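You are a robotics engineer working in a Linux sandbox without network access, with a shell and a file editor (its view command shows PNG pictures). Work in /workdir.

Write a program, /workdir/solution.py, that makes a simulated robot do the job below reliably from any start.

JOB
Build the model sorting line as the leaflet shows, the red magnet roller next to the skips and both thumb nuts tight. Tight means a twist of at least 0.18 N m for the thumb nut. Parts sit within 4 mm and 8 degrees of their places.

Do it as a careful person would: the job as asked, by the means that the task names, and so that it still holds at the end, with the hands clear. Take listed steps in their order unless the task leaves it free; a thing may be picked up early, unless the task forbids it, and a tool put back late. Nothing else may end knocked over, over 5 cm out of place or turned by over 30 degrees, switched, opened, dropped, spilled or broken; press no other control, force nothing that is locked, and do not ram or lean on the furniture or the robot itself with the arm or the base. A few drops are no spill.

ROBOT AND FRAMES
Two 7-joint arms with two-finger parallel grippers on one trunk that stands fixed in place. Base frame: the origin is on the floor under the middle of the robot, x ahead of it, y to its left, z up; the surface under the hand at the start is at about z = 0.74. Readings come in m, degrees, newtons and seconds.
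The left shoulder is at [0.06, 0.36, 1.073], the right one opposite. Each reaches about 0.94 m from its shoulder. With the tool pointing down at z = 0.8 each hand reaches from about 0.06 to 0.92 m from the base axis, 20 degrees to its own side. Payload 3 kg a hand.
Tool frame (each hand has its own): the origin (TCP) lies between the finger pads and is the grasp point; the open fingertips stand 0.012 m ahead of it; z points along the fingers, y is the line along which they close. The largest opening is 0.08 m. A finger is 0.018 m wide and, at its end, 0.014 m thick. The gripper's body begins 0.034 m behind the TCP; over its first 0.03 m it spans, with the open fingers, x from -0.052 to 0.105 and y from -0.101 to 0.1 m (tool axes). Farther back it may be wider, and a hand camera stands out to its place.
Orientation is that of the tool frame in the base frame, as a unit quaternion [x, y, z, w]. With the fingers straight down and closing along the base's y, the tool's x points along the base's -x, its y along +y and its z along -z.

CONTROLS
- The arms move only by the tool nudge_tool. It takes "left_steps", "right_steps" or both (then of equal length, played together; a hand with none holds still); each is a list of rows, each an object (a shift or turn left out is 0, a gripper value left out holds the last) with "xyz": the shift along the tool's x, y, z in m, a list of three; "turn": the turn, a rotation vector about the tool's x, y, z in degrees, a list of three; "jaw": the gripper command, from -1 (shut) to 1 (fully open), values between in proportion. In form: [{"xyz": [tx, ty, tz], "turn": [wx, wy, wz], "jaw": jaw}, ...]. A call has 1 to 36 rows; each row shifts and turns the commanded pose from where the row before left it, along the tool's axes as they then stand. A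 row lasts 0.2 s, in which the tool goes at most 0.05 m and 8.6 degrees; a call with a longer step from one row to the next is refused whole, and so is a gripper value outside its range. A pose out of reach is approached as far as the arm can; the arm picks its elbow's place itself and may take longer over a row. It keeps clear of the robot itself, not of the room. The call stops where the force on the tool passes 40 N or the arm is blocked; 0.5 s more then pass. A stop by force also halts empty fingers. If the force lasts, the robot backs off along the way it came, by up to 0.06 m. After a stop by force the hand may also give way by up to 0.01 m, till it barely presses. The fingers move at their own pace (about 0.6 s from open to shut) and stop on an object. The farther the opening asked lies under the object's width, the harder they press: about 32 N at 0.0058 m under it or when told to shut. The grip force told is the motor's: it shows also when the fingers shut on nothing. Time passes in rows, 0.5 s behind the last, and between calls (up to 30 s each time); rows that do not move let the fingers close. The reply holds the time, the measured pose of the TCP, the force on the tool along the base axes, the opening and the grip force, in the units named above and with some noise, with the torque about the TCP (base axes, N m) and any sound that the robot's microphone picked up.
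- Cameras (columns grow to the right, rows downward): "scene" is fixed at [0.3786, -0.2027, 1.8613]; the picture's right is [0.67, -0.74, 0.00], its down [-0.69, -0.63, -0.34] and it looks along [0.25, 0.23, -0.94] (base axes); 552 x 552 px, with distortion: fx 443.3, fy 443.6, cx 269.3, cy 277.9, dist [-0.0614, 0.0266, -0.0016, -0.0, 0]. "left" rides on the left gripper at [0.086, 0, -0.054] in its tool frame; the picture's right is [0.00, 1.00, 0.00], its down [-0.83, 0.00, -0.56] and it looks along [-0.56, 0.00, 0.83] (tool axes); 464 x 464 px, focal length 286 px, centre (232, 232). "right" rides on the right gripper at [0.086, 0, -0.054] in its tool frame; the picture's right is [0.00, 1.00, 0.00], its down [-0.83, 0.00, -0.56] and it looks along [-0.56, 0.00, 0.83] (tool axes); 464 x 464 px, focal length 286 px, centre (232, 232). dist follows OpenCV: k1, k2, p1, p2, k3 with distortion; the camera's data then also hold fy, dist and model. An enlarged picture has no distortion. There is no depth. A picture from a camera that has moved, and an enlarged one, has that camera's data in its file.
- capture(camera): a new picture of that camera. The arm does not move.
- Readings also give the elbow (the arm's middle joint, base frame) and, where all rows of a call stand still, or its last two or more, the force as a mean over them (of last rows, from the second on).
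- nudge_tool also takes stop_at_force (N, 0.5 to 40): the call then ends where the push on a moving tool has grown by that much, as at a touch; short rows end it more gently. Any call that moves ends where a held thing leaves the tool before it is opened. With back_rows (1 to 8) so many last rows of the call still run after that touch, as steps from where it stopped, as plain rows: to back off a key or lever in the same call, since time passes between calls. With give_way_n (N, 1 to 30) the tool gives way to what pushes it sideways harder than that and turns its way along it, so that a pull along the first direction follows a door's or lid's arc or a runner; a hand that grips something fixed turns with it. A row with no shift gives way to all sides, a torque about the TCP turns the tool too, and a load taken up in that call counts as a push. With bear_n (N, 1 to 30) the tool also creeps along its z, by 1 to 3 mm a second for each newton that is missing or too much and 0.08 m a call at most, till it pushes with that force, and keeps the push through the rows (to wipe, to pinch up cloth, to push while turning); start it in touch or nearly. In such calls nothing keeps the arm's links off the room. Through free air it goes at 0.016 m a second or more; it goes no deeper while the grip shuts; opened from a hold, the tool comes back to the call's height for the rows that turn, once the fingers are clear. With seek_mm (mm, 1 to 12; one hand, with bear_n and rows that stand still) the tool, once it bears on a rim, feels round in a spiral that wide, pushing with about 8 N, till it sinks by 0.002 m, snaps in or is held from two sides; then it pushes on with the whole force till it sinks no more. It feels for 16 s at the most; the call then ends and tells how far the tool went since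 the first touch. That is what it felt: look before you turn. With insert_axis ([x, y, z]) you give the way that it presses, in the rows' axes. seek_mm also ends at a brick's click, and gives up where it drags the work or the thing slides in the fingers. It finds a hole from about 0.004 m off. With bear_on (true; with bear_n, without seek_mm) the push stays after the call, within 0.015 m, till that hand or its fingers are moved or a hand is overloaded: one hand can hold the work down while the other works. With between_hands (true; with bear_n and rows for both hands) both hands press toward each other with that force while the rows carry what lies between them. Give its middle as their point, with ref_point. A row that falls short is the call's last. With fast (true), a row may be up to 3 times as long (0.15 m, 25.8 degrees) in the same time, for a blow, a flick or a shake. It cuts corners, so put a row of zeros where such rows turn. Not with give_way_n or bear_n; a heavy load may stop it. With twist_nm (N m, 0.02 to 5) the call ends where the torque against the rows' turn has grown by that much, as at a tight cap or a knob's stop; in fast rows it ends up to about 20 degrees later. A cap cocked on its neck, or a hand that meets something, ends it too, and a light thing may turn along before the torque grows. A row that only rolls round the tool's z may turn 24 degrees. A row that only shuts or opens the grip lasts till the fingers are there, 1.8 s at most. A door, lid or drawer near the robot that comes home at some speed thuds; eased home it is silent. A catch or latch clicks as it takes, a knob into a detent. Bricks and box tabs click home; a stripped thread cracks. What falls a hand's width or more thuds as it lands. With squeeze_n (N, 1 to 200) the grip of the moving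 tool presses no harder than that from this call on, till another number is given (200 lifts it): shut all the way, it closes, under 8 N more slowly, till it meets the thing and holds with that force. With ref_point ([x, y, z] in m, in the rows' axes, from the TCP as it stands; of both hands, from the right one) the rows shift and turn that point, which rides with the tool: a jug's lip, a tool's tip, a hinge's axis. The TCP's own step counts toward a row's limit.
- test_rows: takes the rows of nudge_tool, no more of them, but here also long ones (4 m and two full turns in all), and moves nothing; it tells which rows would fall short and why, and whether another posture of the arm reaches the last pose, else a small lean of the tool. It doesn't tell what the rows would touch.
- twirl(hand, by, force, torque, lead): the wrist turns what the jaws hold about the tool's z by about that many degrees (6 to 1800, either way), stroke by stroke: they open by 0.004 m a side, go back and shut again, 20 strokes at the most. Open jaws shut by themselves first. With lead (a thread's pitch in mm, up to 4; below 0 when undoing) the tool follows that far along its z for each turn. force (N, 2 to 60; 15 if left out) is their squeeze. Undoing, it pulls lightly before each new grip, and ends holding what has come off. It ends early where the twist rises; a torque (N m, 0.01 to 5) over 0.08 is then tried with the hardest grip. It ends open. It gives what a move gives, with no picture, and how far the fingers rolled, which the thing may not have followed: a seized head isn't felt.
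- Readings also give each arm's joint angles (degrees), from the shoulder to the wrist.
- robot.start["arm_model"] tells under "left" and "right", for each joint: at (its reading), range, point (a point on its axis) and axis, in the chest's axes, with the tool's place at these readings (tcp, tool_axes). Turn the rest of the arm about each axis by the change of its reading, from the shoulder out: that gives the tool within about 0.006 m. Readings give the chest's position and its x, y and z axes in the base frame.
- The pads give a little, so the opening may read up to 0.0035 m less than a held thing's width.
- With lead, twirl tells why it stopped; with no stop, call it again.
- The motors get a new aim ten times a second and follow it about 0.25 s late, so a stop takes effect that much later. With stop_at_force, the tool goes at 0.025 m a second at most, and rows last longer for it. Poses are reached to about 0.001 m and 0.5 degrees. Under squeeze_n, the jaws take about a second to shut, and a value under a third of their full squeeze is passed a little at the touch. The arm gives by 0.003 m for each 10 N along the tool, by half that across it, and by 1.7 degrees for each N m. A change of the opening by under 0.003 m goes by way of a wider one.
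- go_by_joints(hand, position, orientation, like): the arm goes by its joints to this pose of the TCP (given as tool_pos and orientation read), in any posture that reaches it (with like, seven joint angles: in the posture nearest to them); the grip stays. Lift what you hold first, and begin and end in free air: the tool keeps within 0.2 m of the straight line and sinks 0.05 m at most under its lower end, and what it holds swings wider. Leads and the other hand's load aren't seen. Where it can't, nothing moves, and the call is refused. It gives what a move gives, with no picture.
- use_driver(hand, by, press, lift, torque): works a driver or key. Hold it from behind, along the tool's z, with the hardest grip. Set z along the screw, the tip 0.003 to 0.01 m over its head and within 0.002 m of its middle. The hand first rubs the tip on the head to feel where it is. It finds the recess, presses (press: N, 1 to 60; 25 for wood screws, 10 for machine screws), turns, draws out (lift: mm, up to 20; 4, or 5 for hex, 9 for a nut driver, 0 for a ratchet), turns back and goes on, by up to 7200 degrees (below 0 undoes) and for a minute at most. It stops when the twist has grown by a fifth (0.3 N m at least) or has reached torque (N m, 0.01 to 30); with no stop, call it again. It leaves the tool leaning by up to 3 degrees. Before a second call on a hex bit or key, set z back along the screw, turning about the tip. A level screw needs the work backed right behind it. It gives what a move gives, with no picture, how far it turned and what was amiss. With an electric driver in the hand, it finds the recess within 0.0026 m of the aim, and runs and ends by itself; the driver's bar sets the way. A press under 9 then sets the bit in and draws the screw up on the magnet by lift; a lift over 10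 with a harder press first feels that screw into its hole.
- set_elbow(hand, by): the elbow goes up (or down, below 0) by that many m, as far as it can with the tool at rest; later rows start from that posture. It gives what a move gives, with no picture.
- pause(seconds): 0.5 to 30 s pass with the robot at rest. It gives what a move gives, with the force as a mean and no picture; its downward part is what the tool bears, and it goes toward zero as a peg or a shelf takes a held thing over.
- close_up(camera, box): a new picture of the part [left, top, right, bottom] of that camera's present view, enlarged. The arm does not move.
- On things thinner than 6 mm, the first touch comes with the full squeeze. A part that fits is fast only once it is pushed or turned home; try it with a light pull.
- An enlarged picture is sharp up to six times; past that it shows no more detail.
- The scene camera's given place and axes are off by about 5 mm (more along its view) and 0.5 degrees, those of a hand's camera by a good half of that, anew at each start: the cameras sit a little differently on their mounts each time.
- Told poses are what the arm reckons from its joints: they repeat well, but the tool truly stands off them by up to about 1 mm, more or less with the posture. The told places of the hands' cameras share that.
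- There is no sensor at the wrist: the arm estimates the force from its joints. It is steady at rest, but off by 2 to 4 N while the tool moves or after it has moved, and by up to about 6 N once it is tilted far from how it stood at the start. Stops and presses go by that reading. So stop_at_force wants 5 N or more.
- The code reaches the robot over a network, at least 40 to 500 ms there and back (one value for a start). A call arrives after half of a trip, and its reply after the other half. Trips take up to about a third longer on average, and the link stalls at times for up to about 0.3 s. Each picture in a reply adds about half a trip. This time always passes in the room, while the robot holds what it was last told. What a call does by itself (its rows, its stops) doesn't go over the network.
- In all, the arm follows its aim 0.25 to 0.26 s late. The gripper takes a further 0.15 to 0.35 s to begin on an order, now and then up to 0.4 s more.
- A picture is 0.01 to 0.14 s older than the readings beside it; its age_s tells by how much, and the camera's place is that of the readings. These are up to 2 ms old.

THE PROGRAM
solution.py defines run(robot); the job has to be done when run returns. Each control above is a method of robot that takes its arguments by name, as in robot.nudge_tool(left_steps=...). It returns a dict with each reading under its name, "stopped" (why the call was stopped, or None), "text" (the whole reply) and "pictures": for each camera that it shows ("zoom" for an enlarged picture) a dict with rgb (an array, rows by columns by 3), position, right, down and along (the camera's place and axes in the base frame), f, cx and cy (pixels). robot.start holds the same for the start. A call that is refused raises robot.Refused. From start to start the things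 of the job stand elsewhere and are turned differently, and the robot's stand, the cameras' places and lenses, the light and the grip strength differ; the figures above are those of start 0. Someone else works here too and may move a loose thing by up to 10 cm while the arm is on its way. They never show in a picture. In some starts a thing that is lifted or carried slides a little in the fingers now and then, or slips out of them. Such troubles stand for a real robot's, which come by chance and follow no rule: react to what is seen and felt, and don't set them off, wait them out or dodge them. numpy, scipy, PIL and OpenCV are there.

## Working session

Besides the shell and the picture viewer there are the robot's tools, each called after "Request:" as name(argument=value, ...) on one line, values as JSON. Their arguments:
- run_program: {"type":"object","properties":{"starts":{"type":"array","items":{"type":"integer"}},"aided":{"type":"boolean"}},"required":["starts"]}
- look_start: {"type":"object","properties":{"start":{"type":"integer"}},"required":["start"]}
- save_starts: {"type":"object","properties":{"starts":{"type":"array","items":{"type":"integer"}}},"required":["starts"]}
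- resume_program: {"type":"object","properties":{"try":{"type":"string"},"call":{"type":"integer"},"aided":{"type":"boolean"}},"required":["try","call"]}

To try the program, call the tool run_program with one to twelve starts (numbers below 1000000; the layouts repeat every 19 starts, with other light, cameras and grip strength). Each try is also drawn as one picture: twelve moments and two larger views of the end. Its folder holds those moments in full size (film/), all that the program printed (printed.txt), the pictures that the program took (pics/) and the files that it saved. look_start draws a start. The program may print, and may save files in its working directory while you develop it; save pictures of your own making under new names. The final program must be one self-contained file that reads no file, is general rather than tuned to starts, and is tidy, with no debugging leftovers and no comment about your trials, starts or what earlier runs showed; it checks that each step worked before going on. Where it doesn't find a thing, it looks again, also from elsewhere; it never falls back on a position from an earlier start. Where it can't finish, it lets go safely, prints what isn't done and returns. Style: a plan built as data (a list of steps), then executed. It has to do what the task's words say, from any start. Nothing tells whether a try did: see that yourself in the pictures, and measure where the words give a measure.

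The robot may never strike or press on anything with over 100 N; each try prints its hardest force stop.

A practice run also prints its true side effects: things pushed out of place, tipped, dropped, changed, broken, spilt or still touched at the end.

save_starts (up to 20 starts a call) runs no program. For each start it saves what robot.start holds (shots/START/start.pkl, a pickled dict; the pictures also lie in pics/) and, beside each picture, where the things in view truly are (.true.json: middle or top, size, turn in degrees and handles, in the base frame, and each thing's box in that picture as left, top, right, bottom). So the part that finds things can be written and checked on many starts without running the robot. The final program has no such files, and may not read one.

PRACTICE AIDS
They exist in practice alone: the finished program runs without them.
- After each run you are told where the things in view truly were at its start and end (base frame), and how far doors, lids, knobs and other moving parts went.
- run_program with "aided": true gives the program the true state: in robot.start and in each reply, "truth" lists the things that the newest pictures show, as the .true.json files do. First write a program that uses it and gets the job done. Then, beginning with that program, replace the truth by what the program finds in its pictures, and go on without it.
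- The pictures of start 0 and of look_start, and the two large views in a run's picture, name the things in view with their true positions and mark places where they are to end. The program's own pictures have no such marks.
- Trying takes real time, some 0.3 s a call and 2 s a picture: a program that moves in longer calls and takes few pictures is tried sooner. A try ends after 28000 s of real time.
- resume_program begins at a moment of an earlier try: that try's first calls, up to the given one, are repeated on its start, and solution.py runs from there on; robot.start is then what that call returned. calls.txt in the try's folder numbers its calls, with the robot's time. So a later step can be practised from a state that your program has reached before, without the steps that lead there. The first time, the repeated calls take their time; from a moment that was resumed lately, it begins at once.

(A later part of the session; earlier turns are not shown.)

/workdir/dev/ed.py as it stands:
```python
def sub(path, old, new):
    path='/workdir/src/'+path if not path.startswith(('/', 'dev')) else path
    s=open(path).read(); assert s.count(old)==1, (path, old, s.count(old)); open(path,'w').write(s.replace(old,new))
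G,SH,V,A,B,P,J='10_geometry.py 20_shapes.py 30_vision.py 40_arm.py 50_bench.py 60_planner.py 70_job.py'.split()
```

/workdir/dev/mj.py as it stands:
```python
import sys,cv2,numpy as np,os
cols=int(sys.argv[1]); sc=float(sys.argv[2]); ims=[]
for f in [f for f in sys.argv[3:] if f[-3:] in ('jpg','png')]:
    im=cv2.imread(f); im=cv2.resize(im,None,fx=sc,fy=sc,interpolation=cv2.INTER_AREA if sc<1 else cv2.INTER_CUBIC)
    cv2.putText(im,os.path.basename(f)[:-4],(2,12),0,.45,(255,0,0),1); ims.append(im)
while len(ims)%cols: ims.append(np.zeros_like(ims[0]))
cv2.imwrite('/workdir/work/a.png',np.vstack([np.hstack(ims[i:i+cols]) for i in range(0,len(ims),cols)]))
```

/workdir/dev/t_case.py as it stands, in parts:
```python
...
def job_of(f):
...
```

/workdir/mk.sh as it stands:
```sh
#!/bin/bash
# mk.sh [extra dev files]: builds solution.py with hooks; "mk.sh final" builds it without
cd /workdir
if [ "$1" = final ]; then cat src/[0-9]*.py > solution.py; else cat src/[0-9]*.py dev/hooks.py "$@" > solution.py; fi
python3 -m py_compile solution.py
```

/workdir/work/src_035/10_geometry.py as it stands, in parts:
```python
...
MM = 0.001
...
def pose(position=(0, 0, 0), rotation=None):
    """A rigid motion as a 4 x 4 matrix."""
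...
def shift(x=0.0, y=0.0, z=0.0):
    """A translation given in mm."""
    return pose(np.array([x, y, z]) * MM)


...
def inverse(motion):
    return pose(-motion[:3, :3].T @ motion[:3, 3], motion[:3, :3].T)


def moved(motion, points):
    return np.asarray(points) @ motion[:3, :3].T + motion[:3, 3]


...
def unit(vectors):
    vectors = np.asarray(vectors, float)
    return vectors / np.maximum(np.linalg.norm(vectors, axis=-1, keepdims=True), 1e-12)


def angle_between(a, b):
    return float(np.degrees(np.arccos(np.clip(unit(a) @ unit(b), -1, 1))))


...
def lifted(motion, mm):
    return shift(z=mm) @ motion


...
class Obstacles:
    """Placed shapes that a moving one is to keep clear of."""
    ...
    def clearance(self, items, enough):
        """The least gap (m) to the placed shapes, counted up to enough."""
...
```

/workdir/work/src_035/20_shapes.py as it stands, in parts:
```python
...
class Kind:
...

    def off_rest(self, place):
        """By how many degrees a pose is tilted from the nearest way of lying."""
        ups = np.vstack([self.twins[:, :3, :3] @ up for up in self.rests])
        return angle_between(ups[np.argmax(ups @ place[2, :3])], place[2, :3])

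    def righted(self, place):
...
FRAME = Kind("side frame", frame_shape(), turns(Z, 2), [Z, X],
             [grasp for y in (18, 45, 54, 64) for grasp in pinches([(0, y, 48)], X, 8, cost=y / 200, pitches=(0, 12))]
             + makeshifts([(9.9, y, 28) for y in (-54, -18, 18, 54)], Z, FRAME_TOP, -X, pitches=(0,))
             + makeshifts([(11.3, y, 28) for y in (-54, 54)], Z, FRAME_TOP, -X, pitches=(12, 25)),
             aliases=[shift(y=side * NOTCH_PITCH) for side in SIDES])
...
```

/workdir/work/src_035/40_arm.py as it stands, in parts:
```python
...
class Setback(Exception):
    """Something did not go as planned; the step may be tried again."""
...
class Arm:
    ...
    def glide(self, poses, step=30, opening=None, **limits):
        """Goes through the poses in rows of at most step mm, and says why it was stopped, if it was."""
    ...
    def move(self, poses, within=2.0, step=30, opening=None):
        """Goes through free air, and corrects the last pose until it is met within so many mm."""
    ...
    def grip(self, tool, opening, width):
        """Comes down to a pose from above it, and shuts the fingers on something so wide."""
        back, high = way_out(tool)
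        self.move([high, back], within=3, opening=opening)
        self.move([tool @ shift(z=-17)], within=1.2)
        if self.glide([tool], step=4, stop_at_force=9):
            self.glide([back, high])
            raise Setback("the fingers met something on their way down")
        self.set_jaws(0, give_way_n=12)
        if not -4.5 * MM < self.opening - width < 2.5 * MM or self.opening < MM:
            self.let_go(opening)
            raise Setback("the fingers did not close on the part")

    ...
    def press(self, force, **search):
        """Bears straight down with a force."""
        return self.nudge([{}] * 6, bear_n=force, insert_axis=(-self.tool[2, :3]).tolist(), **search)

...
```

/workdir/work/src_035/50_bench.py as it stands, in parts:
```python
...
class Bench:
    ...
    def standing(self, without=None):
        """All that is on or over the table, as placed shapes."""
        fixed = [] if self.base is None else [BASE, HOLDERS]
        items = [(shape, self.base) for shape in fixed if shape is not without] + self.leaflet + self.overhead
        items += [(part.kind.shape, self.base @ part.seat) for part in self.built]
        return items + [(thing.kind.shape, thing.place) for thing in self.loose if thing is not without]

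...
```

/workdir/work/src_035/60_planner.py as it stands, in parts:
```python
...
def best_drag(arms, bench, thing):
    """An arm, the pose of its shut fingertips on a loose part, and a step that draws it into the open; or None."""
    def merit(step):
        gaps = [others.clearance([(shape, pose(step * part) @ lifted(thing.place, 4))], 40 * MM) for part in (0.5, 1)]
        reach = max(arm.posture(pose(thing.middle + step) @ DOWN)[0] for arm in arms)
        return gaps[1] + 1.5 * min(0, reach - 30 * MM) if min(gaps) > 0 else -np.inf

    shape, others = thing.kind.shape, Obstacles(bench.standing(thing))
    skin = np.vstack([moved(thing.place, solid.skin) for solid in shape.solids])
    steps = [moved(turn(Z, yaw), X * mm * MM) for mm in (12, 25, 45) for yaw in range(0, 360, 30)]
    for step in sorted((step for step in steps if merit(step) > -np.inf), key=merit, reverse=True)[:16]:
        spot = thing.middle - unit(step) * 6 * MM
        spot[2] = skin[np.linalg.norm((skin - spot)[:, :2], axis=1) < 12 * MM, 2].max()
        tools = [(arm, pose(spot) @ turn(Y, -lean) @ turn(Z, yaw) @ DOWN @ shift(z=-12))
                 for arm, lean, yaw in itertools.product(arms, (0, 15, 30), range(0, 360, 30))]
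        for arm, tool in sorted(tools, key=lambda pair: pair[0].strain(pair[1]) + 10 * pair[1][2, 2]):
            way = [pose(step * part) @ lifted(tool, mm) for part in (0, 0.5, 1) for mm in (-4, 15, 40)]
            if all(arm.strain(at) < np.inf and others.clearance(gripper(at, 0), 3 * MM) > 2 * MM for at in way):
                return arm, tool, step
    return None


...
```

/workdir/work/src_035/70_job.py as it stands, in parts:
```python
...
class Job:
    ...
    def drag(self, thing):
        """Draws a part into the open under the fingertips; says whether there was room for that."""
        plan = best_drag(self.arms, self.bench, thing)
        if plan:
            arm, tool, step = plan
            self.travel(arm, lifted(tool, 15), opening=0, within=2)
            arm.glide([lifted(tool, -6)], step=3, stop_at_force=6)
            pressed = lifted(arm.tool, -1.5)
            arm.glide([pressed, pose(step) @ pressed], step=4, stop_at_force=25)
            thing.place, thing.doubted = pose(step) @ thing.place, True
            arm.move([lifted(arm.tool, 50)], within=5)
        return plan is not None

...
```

```bash
cd /workdir; L=runs/038_start178/log.txt; grep -n "FORCED\|SETBACK\|TAKE\|scan\|cramped\|UNWIND\|leaflet" $L | cut -c1-200 | head -62 | grep -v "was stopped"; grep -m1 "reply nudge.*passed" $L | cut -c1-900; ls runs/038_start178/dbg | awk -F_ '$2>=176 && $2<=222' | grep jpg | tr '\n' ' '; ls runs/038_start178/film
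```

```text
3:[17] leaflet y 8
4:[27] scan left 7.6s 9 pics +side frame [177.33 292.77  14.32] tilt 0; +side frame [121.24 292.61  14.66] tilt 0; +red magnet roller [ 24.   331.83  -2.66] tilt 0; +black roller [ 24.31 211.45  -2.35
5:[37] scan right 6.4s 8 pics +yellow skip [  65.29 -293.63    5.15] tilt 0; +green skip [  81.02 -217.69    5.54] tilt 1; +feed chute [ 129.18 -123.72   34.46] tilt 0; +pillar [ 165.39 -352.79   27.5
6:[40] scan right 1.8s 2 pics +camera bridge [ 202.66 -441.94   -7.48] tilt 0
7:[40] TAKE left side frame [177.33 292.77  14.32] grasp [ 0. 18. 48.] x [ 0. -1.  0.] z [ 0.  0. -1.] cost 0.3 cpu 21 real 121 sim 54.1
17:[58] TAKE left side frame [122.86 292.36  15.07] grasp [ 0. 18. 48.] x [ 0. -1.  0.] z [ 0.  0. -1.] cost 0.3 cpu 25 real 185 sim 90.7
27:[75] TAKE left red magnet roller [ 24.4  331.59  -3.47] grasp [0.  0.  3.5] x [-1.  0.  0.] z [ 0.  0. -1.] cost 0.8 cpu 28 real 244 sim 119.6
37:[97] TAKE left black roller [ 24.51 372.    -1.98] grasp [0.  0.  3.5] x [-1.  0.  0.] z [ 0.  0. -1.] cost 1.2 cpu 34 real 308 sim 150.5
43:[108] FORCED DROP black roller over [ 15.56 228.11 134.82]
44:[109] SETBACK the black roller slipped out of the fingers
46:[115] scan left 2.0s 2 pics 
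47:[122] scan right 1.9s 3 pics 
48:[127] scan right 2.0s 2 pics 
49:[130] scan right 2.0s 2 pics 
50:[136] scan left 2.0s 2 pics 
51:[143] scan left 1.4s 2 pics 
52:[156] scan left 1.2s 2 pics 
53:[156] TAKE left black roller [ 24.86 211.72  -2.24] grasp [6.  0.  3.5] x [-1.  0.  0.] z [ 0.  0. -1.] cost 1.8 cpu 62 real 518 sim 280.4
63:[178] TAKE left black roller [ 24.   251.49  -2.8 ] grasp [6.  0.  3.5] x [1. 0. 0.] z [ 0.  0. -1.] cost 1.9 cpu 67 real 582 sim 313.1
68:[182] TAKE left black roller [ 23.88 291.58  -2.58] grasp [-6.   0.   3.5] x [-1.  0.  0.] z [ 0.  0. -1.] cost 1.9 cpu 70 real 596 sim 322.6
73:[186] TAKE left black roller [ 24.64 251.33  -2.3 ] grasp [6.  0.  3.5] x [1. 0. 0.] z [ 0.  0. -1.] cost 3.3 cpu 72 real 609 sim 327.6
78:[190] TAKE left black roller [ 24.31 291.59  -2.35] grasp [-6.   0.   3.5] x [-1.  0.  0.] z [ 0.  0. -1.] cost 3.4 cpu 75 real 628 sim 338.5
83:[194] TAKE left black roller [ 24.97 251.62  -2.1 ] grasp [6.  0.  3.5] x [1. 0. 0.] z [ 0.  0. -1.] cost 6.3 cpu 79 real 644 sim 344.9
88:[198] TAKE left black roller [ 24.99 251.22  -1.79] grasp [-6.   0.   3.5] x [-1.  0.  0.] z [ 0.  0. -1.] cost 6.2 cpu 82 real 659 sim 351.1
93:[202] TAKE left black roller [ 24.94 291.55  -2.19] grasp [6.  0.  3.5] x [1. 0. 0.] z [ 0.  0. -1.] cost 6.9 cpu 85 real 677 sim 362.3
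98:[206] TAKE left black roller [ 24.67 291.71  -1.97] grasp [-6.   0.   3.5] x [-1.  0.  0.] z [ 0.  0. -1.] cost 7.3 cpu 89 real 692 sim 368.3
103:[210] TAKE left black roller [ 24.37 251.34  -2.12] grasp [ 0.  4. 16.] x [ 0. -1.  0.] z [ 0.  0. -1.] cost 1.7 cpu 101 real 727 sim 380.3
104:[216] scan left 3.3s 5 pics 
106:[221] SETBACK the black roller is not where it was
107:[223] scan left 1.7s 1 pics ?black roller [ 24.09 252.48  -2.48] tilt 1
109:[224] TAKE left black roller [ 23.94 252.5   -2.29] grasp [20.  0.  5.] x [-1.  0.  0.] z [ 0.  0. -1.] cost 1.7 cpu 116 real 795 sim 406.4
114:[228] TAKE left black roller [ 24.36 252.39  -2.31] grasp [ 0.  4. 16.] x [ 0. -1.  0.] z [ 0.  0. -1.] cost 2.7 cpu 129 real 827 sim 423.0
115:[232] scan left 2.6s 3 pics +black roller [ 14.86 271.74   9.02] tilt 6
123:[245] SETBACK the black roller could not go in as it was held
124:[247] scan left 1.3s 1 pics ?black roller [-150.33  119.85  -12.59] tilt 1
126:[248] TAKE left black roller [-150.46  119.79  -12.61] grasp [6.  0.  3.5] x [1. 0. 0.] z [ 0.  0. -1.] cost 5.4 cpu 138 real 908 sim 464.4
138:[276] SETBACK no black roller can be taken as it was seen to lie
139:[276] TAKE left black roller [ 15.91 273.98   9.98] grasp [6.  0.  3.5] x [1. 0. 0.] z [ 0.  0. -1.] cost 3.0 cpu 154 real 986 sim 510.0
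145:[287] FORCED DROP black roller over [  7.86 243.93 110.61]
146:[288] SETBACK the black roller slipped out of the fingers
147:[291] scan left 1.7s 2 pics +black roller [ 15.76 274.34  10.1 ] tilt 7
148:[291] TAKE left black roller [ 15.76 274.34  10.1 ] grasp [-6.   0.   3.5] x [-1.  0.  0.] z [ 0.  0. -1.] cost 2.9 cpu 161 real 1026 sim 534.2
156:[308] FORCED DROP at seat black roller -3.7
157:[308] SETBACK the black roller slipped out of the fingers
160:[317] SETBACK no black roller can be taken as it was seen to lie
161:[317] TAKE left black roller [ 25.6  293.93  -2.09] grasp [ 0.  4. 16.] x [ 0. -1.  0.] z [ 0.  0. -1.] cost 1.7 cpu 184 real 1117 sim 595.0
169:[332] SETBACK the black roller could not go in as it was held
170:[334] scan left 1.4s 1 pics ?black roller [-150.54  119.99  -12.71] tilt 1
172:[335] TAKE left black roller [-150.67  119.95  -12.7 ] grasp [0.  0.  3.5] x [-1.  0.  0.] z [ 0.  0. -1.] cost 1.2 cpu 191 real 1174 sim 634.9
182:[357] TAKE right yellow skip [  63.09 -292.67    5.49] grasp [ 0.   20.65 37.  ] x [1. 0. 0.] z [ 0.  0. -1.] cost 1.0 cpu 195 real 1226 sim 665.0
186:[369] SETBACK the fingers did not close on the part
187:[369] TAKE right yellow skip [  63.2  -292.54    5.25] grasp [ 0.   20.65 37.  ] x [-1.  0.  0.] z [ 0.  0. -1.] cost 2.5 cpu 197 real 1255 sim 687.9
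188:[372] scan right 2.3s 2 pics +yellow skip [ -13.86 -242.12    5.31] tilt 1
[182]   reply nudge_tool {} | stopped in row 4 (left hand): the force on the tool passed its limit at 40 N (the readings are from after the stop); the commanded pose is now the measured one | left joints allow a turn about the tool's z of: [260.0, -150.0] stops so far: 1, the hardest at 40 N stopped in row 4 (left hand): the force on the tool passed its limit at 40 N (the readings are from after the stop); the commanded pose is now the measured one
062_178_sight.jpg 063_181_examine.jpg 064_185_examine.jpg 065_189_examine.jpg 066_193_examine.jpg 067_197_examine.jpg 068_201_examine.jpg 069_205_examine.jpg 070_209_examine.jpg 071_213_reject.jpg 072_214_reject.jpg 073_215_reject.jpg 074_216_reject.jpg 075_216_scan.jpg 076_217_examine.jpg 077_218_reject.jpg 078_219_reject.jpg 079_220_reject.jpg 080_221_reject.jpg 00_0s.png
01_34s.png
02_71s.png
03_132s.png
04_187s.png
05_277s.png
06_395s.png
07_546s.png
08_716s.png
09_887s.png
10_1037s.png
11_1170s.png
```

```bash
cd /workdir; D=runs/038_start178/dbg; ls $D | awk -F_ '$2>=108 && $2<=160' | grep jpg | tr '\n' ' '; python3 dev/mj.py 4 0.8 $(ls $D/*_11[0-5]_*.jpg | head -3) $D/063_181_examine.jpg $D/064_185_examine.jpg $D/075_216_scan.jpg $D/071_213_reject.jpg $D/072_214_reject.jpg
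```

```text
041_112_examine.jpg 042_115_reject.jpg 043_115_scan.jpg 044_121_reject.jpg 045_122_reject.jpg 046_122_scan.jpg 047_127_reject.jpg 048_127_scan.jpg 049_130_reject.jpg 050_130_scan.jpg 051_136_reject.jpg 052_136_scan.jpg 053_143_reject.jpg 054_143_scan.jpg 055_156_reject.jpg 056_156_scan.jpg 057_159_examine.jpg 
```

View /workdir/work/a.png

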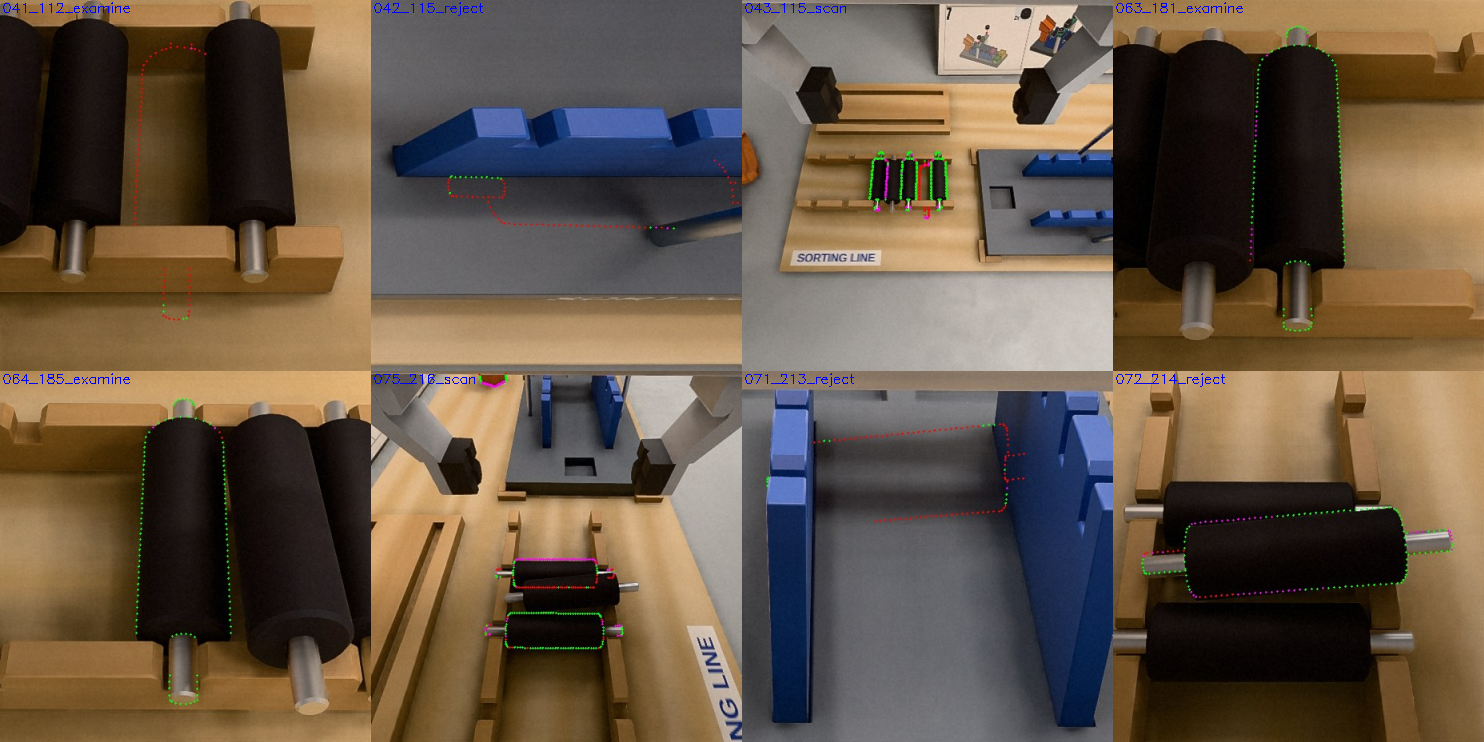

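```bash
cd /workdir; for s in 176 188; do L=runs/038_start$s/log.txt; n=$(grep -n "IMPASSE" $L | head -1 | cut -d: -f1); echo "== $s"; head -n $n $L | grep "FORCED\|SETBACK\|TAKE\|scan\|examine\|>>\|<<" | cut -c1-170 | tail -n +5 | head -36; done; echo == 174;  L=runs/038_start174/log.txt; n=$(grep -n "FORCED DROP green" $L | head -1 | cut -d: -f1); tail -n +$n $L | grep "FORCED\|SETBACK\|TAKE\|examine\|skip" | cut -c1-170 | head -14
```

```text
== 176
[48] FORCED DROP side frame over [ 41.56  16.02 188.82]
[49] SETBACK the side frame slipped out of the fingers
[53] scan right 2.9s 2 pics +side frame [118.79  52.44 -10.79] tilt 91
[53] TAKE left side frame [179.28 291.76  14.64] grasp [ 0. 45. 48.] x [ 0. -1.  0.] z [ 0.  0. -1.] cost 1.0 cpu 26 real 181 sim 95.8
[56] examine side frame off [-0.43 -0.38  0.59] 0.3 support 1.0
[65] SETBACK the side frame slipped out of the fingers
[68] scan left 2.6s 2 pics +side frame [207.29 299.44  -5.67] tilt 118
[68] TAKE right side frame [118.79  52.44 -10.79] grasp [11.21 54.83 28.  ] x [-0.21  0.98  0.  ] z [-0.98 -0.21 -0.  ] cost 1.4 cpu 31 real 234 sim 128.9
[72] examine side frame off [-0.21  0.74 -1.36] 0.6 support 0.94
[79] >> put_down {'upright': True}
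[79] << put_down False 0.0s
[79] >> hand_over {}
[91] << hand_over True 0.8s
[91] SETBACK the side frame could not go in as it was held
[109] examine side frame off [-0.31  0.12 -1.37] 0.2 support 0.98
[109] SETBACK no side frame can be taken as it was seen to lie
[109] >> drag {}
[109] << drag False 0.0s
== 188
[46] examine side frame off [0.31 0.32 2.38] 1.5 support 0.99
[53] FORCED DROP side frame over [ 89.94 124.66 189.25]
[54] SETBACK the side frame slipped out of the fingers
[56] scan left 4.8s 1 pics +side frame [ 78.5  236.55   1.38] tilt 64
[56] TAKE left side frame [178.34 292.39  14.59] grasp [ 0. 64. 48.] x [ 0. -1.  0.] z [ 0.  0. -1.] cost 2.9 cpu 29 real 206 sim 120.7
[59] examine side frame off [ 0.27 -1.23  2.54] 1.6 support 0.96
[75] SETBACK the side frame does not go in
[93] examine side frame off [-0.21 -0.45 -0.43] 0.6 support 0.89
[93] SETBACK no side frame can be taken as it was seen to lie
[93] >> drag {}
[97] << drag True 0.1s
[97] SETBACK no side frame can be taken as it was seen to lie
[99] scan left 1.0s 1 pics ?side frame [ 77.91 245.37   1.11] tilt 65
[99] examine side frame off [ 0.09 -0.   -2.14] 0.0 support 0.85
[99] >> drag {}
[103] << drag True 0.1s
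[103] SETBACK no side frame can be taken as it was seen to lie
[106] scan left 2.4s 2 pics +side frame [ 78.18 253.76   0.78] tilt 65
[106] >> drag {}
[110] << drag True 0.1s
[110] SETBACK no side frame can be taken as it was seen to lie
[113] scan left 2.4s 2 pics +side frame [ 78.25 264.64   0.69] tilt 65
[113] >> drag {}
[117] << drag True 0.1s
[117] SETBACK no side frame can be taken as it was seen to lie
[120] scan left 2.8s 2 pics +side frame [ 78.43 275.21   0.52] tilt 65
[120] >> drag {}
[124] << drag True 0.1s
[124] SETBACK no side frame can be taken as it was seen to lie
[126] scan left 3.2s 1 pics +side frame [ 78.05 265.38   0.68] tilt 65
[126] >> drag {}
[130] << drag True 0.1s
[130] SETBACK no side frame can be taken as it was seen to lie
[132] scan left 0.9s 1 pics ?side frame [ 78.62 276.19   0.66] tilt 68
[133] examine side frame off [-0.25  0.27 -1.72] 2.6 support 0.97
[133] >> drag {}
== 174
[322] FORCED DROP green skip over [   4.96 -122.06  131.25]
[323] SETBACK the green skip slipped out of the fingers
[326] examine green skip off [ 0.  0. -0.] 180.0 support 0.0
[386] scan right 2.9s 2 pics +green skip [ 207.3  -165.42   15.55] tilt 109
[386] TAKE right green skip [ 207.3  -165.42   15.55] grasp [1.69 0.   4.37] x [0.91 0.   0.42] z [-0.42  0.    0.91] cost 2.9 cpu 205 real 1380 sim 792.7
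[388] scan right 1.7s 1 pics ?green skip [ 207.3  -165.42   15.55] tilt 109
[389] examine green skip off [-3.35  1.44  0.26] 88.8 support 0.08
[389] SETBACK the green skip is not where it was
[392] examine green skip off [-1.51  3.27 -0.42] 4.3 support 0.2
[596] IMPASSE green skip no green skip is to be found
[597] TAKE right feed chute [ 160.36 -419.18   26.47] grasp [ 0.  2. 79.] x [ 0. -1.  0.] z [ 0.  0. -1.] cost 0.2 cpu 385 real 2400 sim 1479.7
[600] examine feed chute off [ 0.83  0.86 -1.01] 0.8 support 0.98
[619] TAKE right pillar [ 166.99 -351.15   28.36] grasp [ 0.  0. 81.] x [0. 1. 0.] z [ 0.  0. -1.] cost 0.3 cpu 391 real 2473 sim 1514.1
[622] examine pillar off [-0.72  0.1   0.22] 0.3 support 0.92
```

```bash
cd /workdir; python3 dev/mj.py 4 0.8 $(ls runs/038_start176/dbg/*_68_scan.jpg runs/038_start176/dbg/*_109_examine.jpg runs/038_start188/dbg/*_56_scan.jpg runs/038_start188/dbg/*_93_examine.jpg runs/038_start188/dbg/*_126_scan.jpg runs/038_start174/dbg/*_386_scan.jpg runs/038_start174/dbg/*_388_scan.jpg runs/038_start174/dbg/*_392_examine.jpg); ls runs/038_start174/dbg | awk -F_ '$2>=323 && $2<=596' | grep jpg | tr '\n' ' '; cat src/30_vision.py | sed -n 95,289p
```

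```text
098_326_examine.jpg 099_367_reject.jpg 100_367_scan.jpg 101_374_reject.jpg 102_374_scan.jpg 103_377_reject.jpg 104_377_scan.jpg 105_380_reject.jpg 106_380_scan.jpg 107_383_reject.jpg 108_383_scan.jpg 109_386_found.jpg 110_386_scan.jpg 111_388_scan.jpg 112_389_examine.jpg 113_392_examine.jpg 114_439_reject.jpg 115_439_scan.jpg 116_446_reject.jpg 117_446_scan.jpg 118_449_reject.jpg 119_449_scan.jpg 120_466_reject.jpg 121_466_scan.jpg 122_481_reject.jpg 123_481_scan.jpg 124_496_reject.jpg 125_496_scan.jpg 126_500_reject.jpg 127_501_reject.jpg 128_501_scan.jpg 129_504_reject.jpg 130_504_scan.jpg 131_507_scan.jpg 132_566_reject.jpg 133_566_scan.jpg 134_573_reject.jpg 135_573_scan.jpg         return COLOURS["wood"] / np.median(wood, axis=0) if len(wood) > 3000 else np.ones(3)

    def project(self, points):
        """Pixels and depths of base-frame points."""
        local = moved(inverse(self.camera), points)
        depth = np.maximum(local[..., 2], 1e-3)
        return local[..., :2] / depth[..., None] * self.focal + self.middle, depth

    def shows(self, pixels, margin=0):
        return np.all((pixels >= margin) & (pixels <= self.size - 1 - margin), axis=-1)

    def on_level(self, pixel, height):
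        """Where the ray through a pixel meets a level plane."""
        ray, eye = self.camera[:3, :3] @ np.r_[(pixel - self.middle) / self.focal, 1], self.camera[:3, 3]
        return eye + ray * (height - eye[2]) / min(ray[2], -0.05)

    def draw(self, items, paint=None, grow=0):
        """The silhouette of placed shapes, or what shows of one of their paints."""
        image = np.zeros(self.size[::-1], np.uint8)
        pieces = [(*self.project(moved(place, solid.corners)), solid.paint) for shape, place in items
                  for solid in shape.solids]
        for pixels, depth, own in sorted(pieces, key=lambda piece: -piece[1].mean()):
            if depth.max() > 0.01:
                outline = cv2.convexHull(np.round(np.clip(pixels, -4000, 4000) * 16).astype(np.int32))
                cv2.fillConvexPoly(image, outline, int(paint in (None, own)), shift=4)
        return cv2.dilate(image, np.ones((2 * grow + 1,) * 2, np.uint8)) > 0

    def cover(self, shape, place, others):
        """Of a shape's painted surface: the share that this view could show, and the share of that found painted."""
        paint, eye = shape.solids[0].paint, self.camera[:3, 3]
        points = np.vstack([solid.skin[::3] for solid in shape.solids if solid.paint == paint])
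        points = moved(place, points[~shape.blocks(moved(inverse(place), eye),
                                                   points + unit(moved(inverse(place), eye) - points) * 0.5 * MM)])
        pixels = self.project(points)[0]
        visible = self.shows(pixels) & ~hidden(eye, points + unit(eye - points) * MM, [*others, *self.fingers])
        inner = cv2.erode(np.uint8(self.draw([(shape, place)], paint)), np.ones((3, 3), np.uint8))
        columns, rows = np.round(pixels[visible]).astype(int).T
        colours = self.smooth[rows, columns][inner[rows, columns] > 0]
        return visible.mean(), paint_score(colours, paint).mean() if len(colours) else 0.0


def hidden(eye, points, items):
    """Which points lie behind one of the placed shapes."""
    result = np.zeros(len(points), bool)
    for shape, place in items:
        result |= shape.blocks(moved(inverse(place), eye), moved(inverse(place), points))
    return result


class Edges:
    """The edge samples of a shape that one view should show, and where it does show them."""

    def __init__(self, shape, place, view, others=()):
        self.view, self.face = view, shape.solids[0].paint
        eye = moved(inverse(place), view.camera[:3, 3])
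        sight = unit(shape.points - eye)
        facing = [(normals * sight).sum(axis=1) for normals in (shape.first, shape.second)]
        rim = shape.paints == "rim"
        pixels, depth = view.project(moved(place, shape.points))
        chosen = np.where(rim, facing[0] < -0.2, facing[0] * facing[1] < 0) & view.shows(pixels, 3)
        chosen = np.flatnonzero(chosen & (depth > 0.03))
        points, sight, rim, paints = shape.points[chosen], sight[chosen], rim[chosen], shape.paints[chosen]
        outward = np.cross(shape.tangents[chosen], sight)
        foreshortening = np.linalg.norm(outward, axis=1)
        hint = shape.second[chosen] + shape.first[chosen] * ~rim[:, None]
        outward = unit(outward) * np.sign((outward * hint).sum(axis=1))[:, None]
        margin = outward * (2.5 * depth[chosen] / view.focal)[:, None]
        keep = ~shape.blocks(eye, points + (outward * 0.05 - sight + shape.first[chosen] * rim[:, None] * 0.1) * MM)
        for paint in set(paints) - {"rim"}:
            keep &= ~((paints == paint) & shape.blocks(eye, points + margin + sight * 0.3, paint))
        for side in (margin, -margin):
            keep &= ~hidden(view.camera[:3, 3], moved(place, points + side - sight * MM), [*others, *view.fingers])
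        self.points, self.outward, self.paints = points[keep], outward[keep], paints[keep]
        self.lengths = (shape.lengths[chosen] * foreshortening)[keep]
        self.outline = ~np.isin(self.paints, ("rim", "step"))

    def search(self, place, reach, known=True):
        """Looks across each sample, up to reach (m) to either side, for the matching change of colour."""
        view = self.view
        pixels, depth = view.project(moved(place, self.points))
        self.normals = unit(view.project(moved(place, self.points + self.outward * 0.1 * MM))[0] - pixels)
        self.pixel_size = depth / view.focal
        limit = np.clip(reach / self.pixel_size, 2.5, 70)
        offsets = np.arange(-int(limit.max()) - 4, int(limit.max()) + 5)
        across = pixels[:, None] + self.normals[:, None] * offsets[:, None]
        sideways = self.normals[:, None, ::-1] * [1, -1]
        colours = sum(cv2.remap(view.smooth, (across + sideways * step).astype(np.float32), None, cv2.INTER_LINEAR,
                                borderMode=cv2.BORDER_REPLICATE) for step in (-1.5, 0, 1.5)) / 3
        slope = np.linalg.norm(np.gradient(colours, axis=1), axis=2)
        inside, outside = np.roll(colours, 3, axis=1), np.roll(colours, -3, axis=1)
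        match = np.ones_like(slope)
        for paint in set(self.paints):
            rows = self.paints == paint
            match[rows] = edge_match(inside[rows], outside[rows], paint, self.face, known)
        peak = (slope >= np.roll(slope, 1, axis=1)) & (slope > np.roll(slope, -1, axis=1))
        strength = peak * match * ramp(slope, 1.5, 4) * slope / (slope + 8) * view.shows(across, 1)
        nearness = np.maximum(0, 1 - 0.6 * (offsets / limit[:, None]) ** 2) * (abs(offsets) <= limit[:, None])
        best = np.clip((strength * nearness).argmax(axis=1), 1, len(offsets) - 2)
        rows = np.arange(len(best))
        before, top, after = (slope[rows, best + step] for step in (-1, 0, 1))
        fine = np.clip(0.5 * (before - after) / np.minimum(before - 2 * top + after, -1e-6), -0.5, 0.5)
        light, dark = outside[rows, best].sum(axis=1) + 1, inside[rows, best].sum(axis=1) + 1
        fine += 0.35 * (light - dark) / (light + dark)  # a bright side bleeds into a dark one
        self.found = pixels + self.normals * (offsets[best] + fine)[:, None]
        self.trust = ramp((strength * (nearness > 0))[rows, best], 0.05, 0.35)

    def misses(self, place):
        """How far (m) the found edges lie outside the shape's edges."""
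        pixels = self.view.project(moved(place, self.points))[0]
        return ((self.found - pixels) * self.normals).sum(axis=1) * self.pixel_size


class Fit(NamedTuple):
    place: np.ndarray
    support: float  # the share of the expected edges that were found in place
    evidence: float  # the length (m) of those found, less that of the others


def fit_shape(shape, place, views, firm, others=(), reaches=(4, 2, 1, 0.5), prior=None, known=True):
    """Moves a shape until its edges lie on the edges in the views.

    The result is drawn toward the prior (by default the starting place) as firmly as given;
    others are (shape, place) pairs that may hide parts of it.
    """
    prior = place if prior is None else prior
    sets = []
    for reach in np.array(reaches) * MM:
        sets = [edges for edges in (Edges(shape, place, view, others) for view in views) if len(edges.points)]
        for edges in sets:
            edges.search(place, reach, known)
        for tolerance in reach * np.array([0.8, 0.5, 0.3, 0.3]):
            stiffness, pull = firm.copy(), -firm @ to_twist(inverse(prior) @ place)
            for edges in sets:
                misses = edges.misses(place)
                noise = np.hypot(0.4 * edges.pixel_size, 0.1 * MM)
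                weights = edges.trust * edges.lengths / (8 * MM) / noise ** 2
                weights /= (1 + (misses / np.maximum(tolerance, 2 * noise)) ** 2) ** 2
                slopes = np.c_[edges.outward, np.cross(edges.points, edges.outward)]
                swell = 0.5 * edges.pixel_size * edges.outline  # blur may widen or narrow a whole outline
                shared = slopes.T @ (swell * weights) / (1 + swell ** 2 @ weights)
                stiffness += slopes.T @ (slopes * weights[:, None]) - np.outer(shared, slopes.T @ (swell * weights))
                pull += slopes.T @ (misses * weights) - shared * (swell @ (misses * weights))
            place = place @ from_twist(np.linalg.solve(stiffness, pull))
    expected = sum(edges.lengths.sum() for edges in sets)
    found = sum(edges.lengths[(edges.trust > 0.3) & (abs(edges.misses(place)) < edges.pixel_size + 0.25 * MM)].sum()
                for edges in sets)
    return Fit(place, found / max(expected, 30 * MM), 2 * found - expected)


def likely_places(kind, view, votes, pixel, level, leaning=False):
    """For each way of lying, the best matches of a part's silhouette to the votes for its paint round a pixel."""
    shape, matches = kind.shape, []
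    spot = np.r_[view.on_level(pixel, level + 15 * MM)[:2], level]
    margin = int(np.clip(shape.radius * view.focal / view.project(spot)[1], 12, 100))
    votes = cv2.copyMakeBorder(np.float32(votes), *[margin] * 4, cv2.BORDER_CONSTANT, value=0.4)
    for rest, attitude in attitudes(kind, leaning):
        place = kind.resting(attitude, spot)
        silhouette = view.draw([(shape, place)], kind.paint)
        if silhouette.sum() < 30:
            continue
        grown = cv2.dilate(np.uint8(silhouette), np.ones((7, 7), np.uint8))
        left, top, width, height = cv2.boundingRect(grown)
        inner, outer = (np.float32(image[top:top + height, left:left + width]) for image in (silhouette, grown))
        template = inner / inner.sum() - (outer - inner) / max(1, (outer - inner).sum())
        window = votes[top:top + height + 2 * margin, left:left + width + 2 * margin]
        _, score, _, corner = cv2.minMaxLoc(cv2.matchTemplate(window, template, cv2.TM_CCORR))
        middle = moved(place, shape.centre)
        found = view.on_level(view.project(middle)[0] + corner - margin, middle[2])
        matches.append((score + 0.1 * (rest == 0), rest, pose(found - middle) @ place))
    chosen, least = [], max([0.35] + [match[0] - 0.2 for match in matches])
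    for score, rest, place in sorted(matches, key=lambda match: -match[0]):
        rivals = [other for way, other in chosen if way == rest]
        if score > least and len(rivals) < 2 and all(
                gap(kind.nearest_twin(other, place), other)[1] > 25 for other in rivals):
            chosen.append((rest, place))
    return [place for _, place in chosen[:12]]


@functools.cache
def attitudes(kind, leaning):
    """The ways in which a part may lie or lean, numbered by what points up, leaving out those that look alike."""
    step, found, ups = (6 if kind.shape.radius > 65 * MM else 10), [], list(kind.rests)
    twins = kind.twins[:, :3, :3]
    for up in itertools.product((1, 0, -1), repeat=3) if leaning else ():
        if any(up) and (twins @ unit(up) @ np.transpose(ups)).max() < np.cos(np.radians(22)):
            ups.append(unit(up))
    for (rest, up), yaw in itertools.product(enumerate(ups), range(0, 360, step)):
        attitude = turn(Z, yaw) @ aligning(up, Z)
        others = [other[:3, :3] for way, other in found if way == rest]
        alike = [np.einsum("ij,kij->k", other, attitude[:3, :3] @ twins).max() for other in others]
        if max(alike, default=0) < 1 + 2 * np.cos(np.radians(step * 0.8)):
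            found.append((rest, attitude))
    return found
```

View /workdir/work/a.png

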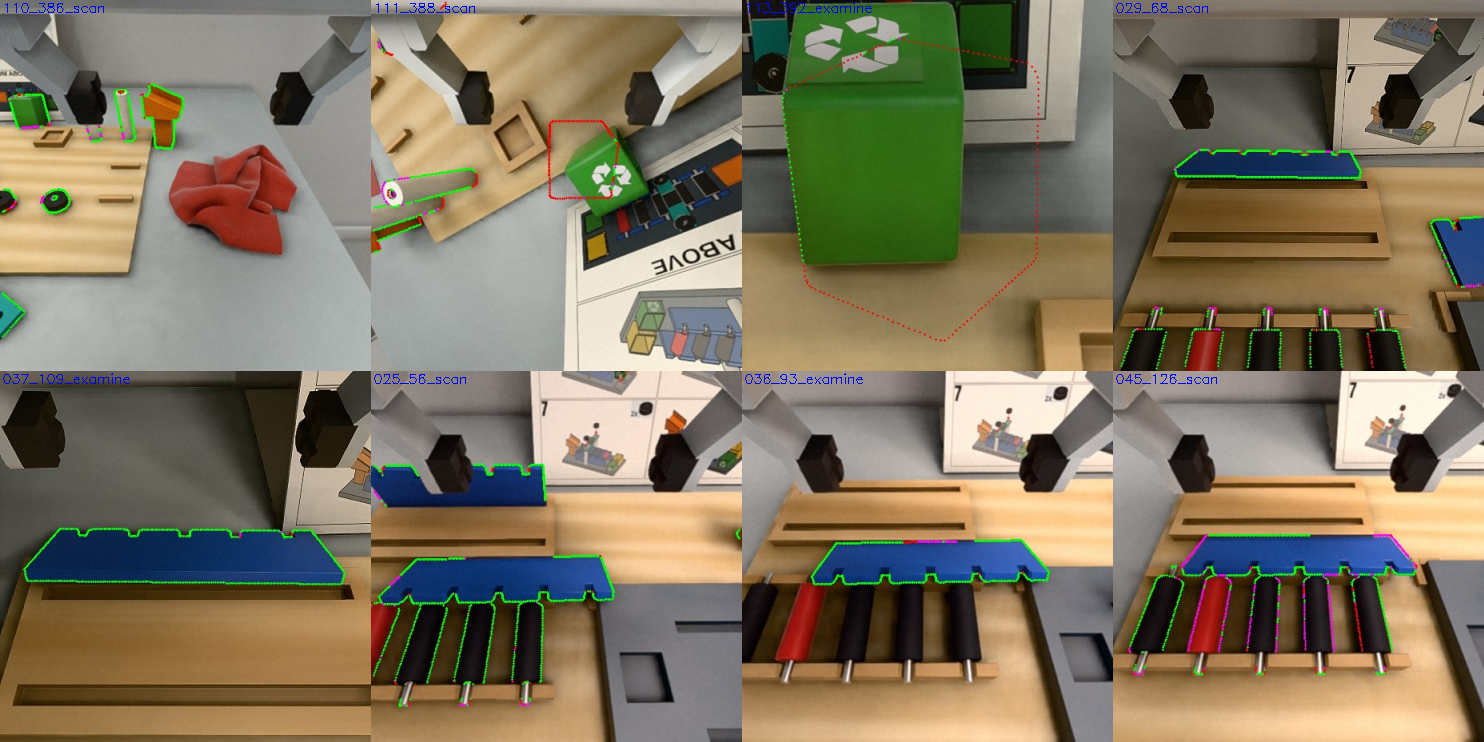

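```bash
cd /workdir; cat dev/t_case.py; cat dev/hv.py; cat dev/t_on.py; python3 - <<'E'
import sys; sys.path.insert(0,'dev')
from ed import *
sub(A, '''        self.move([high, back], within=3, opening=opening)
        self.move([tool @ shift(z=-17)], within=1.2)
        if self.glide([tool], step=4, stop_at_force=9):
            self.glide([back, high])
            raise Setback("the fingers met something on their way down")
''', '''        self.move([high], within=3, opening=opening)
        blocked = self.glide([back], step=8, stop_at_force=12)
        if not blocked:
            self.move([tool @ shift(z=-17)], within=1.2)
        if blocked or self.glide([tool], step=4, stop_at_force=9):
            self.glide([high] if blocked else [back, high])
            raise Setback("the fingers met something on their way down")
''')
sub(SH, '''    def off_rest(self, place):
        """By how many degrees a pose is tilted from the nearest way of lying."""
        ups = np.vstack([self.twins[:, :3, :3] @ up for up in self.rests])
        return angle_between(ups[np.argmax(ups @ place[2, :3])], place[2, :3])
''', '''    def upper_side(self, place):
        """Where, at a pose, the direction points that would point up in the nearest way of lying."""
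        ups = np.vstack([self.twins[:, :3, :3] @ up for up in self.rests])
        return place[:3, :3] @ ups[np.argmax(ups @ place[2, :3])]

    def off_rest(self, place):
        """By how many degrees a pose is tilted from the nearest way of lying."""
        return angle_between(self.upper_side(place), Z)
''')
sub(P, '''    """An arm, the pose of its shut fingertips on a loose part, and a step that draws it into the open; or None."""
    def merit(step):
        gaps = [others.clearance([(shape, pose(step * part) @ lifted(thing.place, 4))], 40 * MM) for part in (0.5, 1)]
''', '''    """An arm, the pose of its shut fingertips on a loose part, and a step that draws it into the open; or None.

    A side frame that leans where there is no open ground is drawn by its raised edge onto what it leans on.
    """
    def merit(step, rise=4):
        place = lifted(thing.place, rise)
        gaps = [others.clearance([(shape, pose(step * part) @ place)], 40 * MM) for part in (0.5, 1)]
''')
sub(P, '''    for step in sorted((step for step in steps if merit(step) > -np.inf), key=merit, reverse=True)[:16]:
        spot = thing.middle - unit(step) * 6 * MM
''', '''    pulls = [(merit(step), step, -6) for step in steps]
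    if thing.kind is FRAME and FRAME.off_rest(thing.place) > 10:
        uphill = unit(FRAME.upper_side(thing.place) * (-1, -1, 0)) * 45 * MM
        pulls.append((min(merit(uphill, 25), 10 * MM), uphill, 18))
    for _, step, ahead in sorted((pull for pull in pulls if pull[0] > -np.inf), key=lambda pull: -pull[0])[:16]:
        spot = thing.middle + unit(step) * ahead * MM
''')
sub(J, '''            pressed = lifted(arm.tool, -1.5)
            arm.glide([pressed, pose(step) @ pressed], step=4, stop_at_force=25)
''', '''            arm.press(8)
            arm.glide([pose(step) @ arm.tool], step=3, bear_n=8)
''')
E
```

```text
"""planning on saved states"""
from hv import *
from t_plan import R
import time
from multiprocessing import Pool
def job_of(f):
    d,v,B=load(f); n=int(f.split('start')[1].split('/')[0]); job=Job(R(n%19)); job.bench=B; B.first_base=B.base; B.upset=True
    v.arm.close_up=lambda view,points: view
    B.elusive=KINDS.get(os.environ.get('EL'))
    if 'scan' in f: B.search(v)
    B.loose=[t for t in B.loose if not t.doubted]
    built=[p.seat for p in B.built]
    job.todo=[s for s in PLAN if not any(gap(s.seat,b)[0]<1e-6 for b in built)]
    if os.environ.get('EL'): job.todo=[s for s in job.todo if s.kind is B.elusive]
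    return job,B
def dry(job,out):
    """choose() with taking, putting down and dragging only pretended"""
    B=job.bench; st=job.todo[0]
    def take(m): B.loose.remove(m.thing); m.arm.held=Held(m.thing.kind,m.grasp); m.arm.tool0=m.arm.tool; m.arm.was=m.thing.place; out.append(f'take {m.thing.kind.name}')
    def put_down(arm,upright=False):
        s=spare_stance(B,arm,arm.held,[Z,arm.was[2,:3]],margin=1); B.loose.append(Thing(arm.held.kind,s.place)); arm.held=None; return True
    def drag(th):
        p=best_drag(job.arms,B,th); out.append(f'drag {p and (p[2]*1e3).round(0)}')
        if p: th.place=pose(p[2])@th.place
        return p is not None
    job.take,job.put_down,job.drag,job.look_closer=take,put_down,drag,lambda t:None
    job.setbacks=[] if os.environ.get('NOM') else ['slip']
    for k in range(8):
        try: return job.choose(job.todo[0])
        except Setback as e: job.setbacks.append(str(e))
        except Impasse: return None
def one(f):
    job,B=job_of(f); out=[f+' '+job.todo[0].kind.name]; t=time.time(); m=dry(job,out)
    return ' | '.join(out)+' => '+(f"{m.arm.name} g{m.grasp.tool[:3,3]*1e3} z{m.grasp.tool[:3,2].round(1)} w{m.grasp.width*1e3:.0f} cost {m.cost:.1f}" if m else 'NONE')+f' {time.time()-t:.0f}s'
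if __name__=='__main__':
    for t in Pool(2).imap(one,sys.argv[1:]): print(t,flush=True)
from dv import *
KINDS={k.name:k for k in KIT}
class A: pass
def load(path):
    d=pickle.load(open(path,'rb')); a=A(); a.tool,a.opening,a.mount=d['tool'],d['opening'],d['mount']
    v=View(d['pic'],a,d['gain']); v.rgb=np.asarray(d['pic']['rgb']); B=Bench(); st=d['state']; B.base=st['base']; B.leaflet=[(LEAFLET,p) for p in st.get('leaflet',[B.base@shift(y=10)])]
    B.built=[Built(KINDS[k],s) for k,s in st['built']]
    for k,p,db in st['loose']: t=Thing(KINDS[k],p); t.doubted=db; B.loose.append(t)
    return d,v,B
"""search for parts that lie on the model, on saved scans"""
from hv import *
import time
from multiprocessing import Pool
def one(f):
    d,v,B=load(f); v.arm.close_up=lambda view,points: view; B.upset=True; B.elusive=KINDS.get(os.environ.get("EL"))
    before=list(B.loose); t=time.process_time(); B.search(v)
    new=[th for th in B.loose if th not in before]
    txt=f"{f[9:17]} {os.path.basename(f)[:-9]} {time.process_time()-t:.0f}s "+'; '.join(f"{th.kind.name} {(moved(inverse(B.base),th.middle)*1e3).round(0)} rest {th.kind.off_rest(th.place):.0f} tilt {angle_between(th.place[:3,2],Z):.0f}" for th in new)
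    im=overlay(v,[(th.kind.shape,th.place) for th in new],others=B.without(*new).in_sight()); cv2.putText(im,txt[:16],(2,12),0,.45,(255,0,0),1)
    return txt,im,bool(new)
if __name__=='__main__':
    ims=[]
    for txt,im,new in Pool(2).imap(one,sys.argv[1:]):
        print(txt,flush=True)
        if new or os.environ.get('ALL'): ims.append(cv2.resize(im,None,fx=.8,fy=.8,interpolation=cv2.INTER_AREA))
    if ims: montage(ims[:16],4)
```

```bash
cd /workdir; ./mk.sh; cd dev; export OMP_NUM_THREADS=1 OPENBLAS_NUM_THREADS=1; cat > t_drag.py <<'E'
from t_case import *
for f in sys.argv[1:]:
    job,B=job_of(f)
    for th in B.loose:
        if th.kind is FRAME:
            print(f[-40:], (moved(inverse(B.base),th.middle)*1e3).round(0), FRAME.off_rest(th.place), 'leaflet', (inverse(B.base)@B.leaflet[0][1])[1,3])
            p=best_drag(job.arms,B,th)
            print('  ', p and (p[0].name, (moved(inverse(B.base),p[1][:3,3])*1e3).round(0), p[1][:3,2].round(2), p[1][:3,1].round(2), (p[2]*1e3).round(0)))
            others=Obstacles(B.standing(th)); up=unit(FRAME.upper_side(th.place)*(-1,-1,0))*45*MM
            print('  ', [round(others.clearance([(FRAME.shape,pose(up*k)@lifted(th.place,r))],.04)*1e3,1) for r in (4,25) for k in (0,.5,1)])
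E
python3 t_drag.py ../runs/038_start176/dbg/*_109_examine.pkl ../runs/038_start188/dbg/*_93_examine.pkl ../runs/038_start188/dbg/*_133_examine.pkl; for k in "" "green skip"; do EL="$k" python3 t_on.py ../runs/038_start174/dbg/{110_386,111_388,115_439,117_446,119_449,121_466,123_481,125_496,128_501,130_504,131_507,133_566,135_573}_scan.pkl; echo; done; cd ..; python3 dev/mj.py 4 0.7 runs/038_start174/dbg/{115_439,117_446,119_449,121_466,123_481,125_496,128_501,130_504,131_507,133_566}_scan.jpg runs/038_start174/dbg/{126_500,129_504}_reject.jpg
```

```text
uns/038_start176/dbg/037_109_examine.pkl [206. 299.  -5.] 28.19806500805886 leaflet 0.029868189337729553
   ('left', array([188., 299.,  23.]), array([ 0.,  0., -1.]), array([0., 1., 0.]), array([-45.,   0.,   0.]))
   [0.0, 0.0, 0.0, np.float64(9.7), np.float64(7.9), np.float64(5.3)]
runs/038_start188/dbg/036_93_examine.pkl [ 78. 237.   0.] 26.02465664223767 leaflet 0.017643644003856804
   ('left', array([ 60., 236.,  28.]), array([ 0.,  0., -1.]), array([0.5 , 0.87, 0.  ]), array([-45.,  -1.,   0.]))
   [np.float64(0.6), 0.0, 0.0, np.float64(11.9), np.float64(10.3), np.float64(4.0)]
uns/038_start188/dbg/047_133_examine.pkl [ 79. 276.   1.] 22.3726924635723 leaflet 0.017643644003856804
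   ('left', array([ 61., 277.,  27.]), array([ 0.,  0., -1.]), array([0., 1., 0.]), array([-45.,   2.,   0.]))
   [0.0, 0.0, 0.0, np.float64(13.0), np.float64(12.9), np.float64(6.0)]
38_start 110_386 2s 
38_start 111_388 1s 
38_start 115_439 2s 
38_start 117_446 2s 
38_start 119_449 2s 
38_start 121_466 2s 
38_start 123_481 2s 
38_start 125_496 1s 
38_start 128_501 3s thumb nut [ -5. 140.   6.] rest 12 tilt 23
38_start 130_504 2s thumb nut [ -1. 150.   8.] rest 13 tilt 22
38_start 131_507 6s thumb nut [  -1. -217.   -7.] rest 1 tilt 1
38_start 133_566 2s 
38_start 135_573 2s 

38_start 110_386 3s green skip [ 209. -164.   14.] rest 34 tilt 109
38_start 111_388 1s 
38_start 115_439 3s green skip [ 213. -154.   11.] rest 32 tilt 84
38_start 117_446 3s green skip [ 216. -155.   10.] rest 33 tilt 90
38_start 119_449 3s green skip [ 209. -164.   14.] rest 35 tilt 119
38_start 121_466 4s 
38_start 123_481 3s 
38_start 125_496 1s 
38_start 128_501 2s thumb nut [ -5. 140.   6.] rest 12 tilt 23
38_start 130_504 2s thumb nut [ -1. 150.   8.] rest 13 tilt 22
38_start 131_507 6s thumb nut [  -1. -217.   -7.] rest 1 tilt 1
38_start 133_566 3s 
38_start 135_573 2s green skip [ 199. -160.   12.] rest 31 tilt 31
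```

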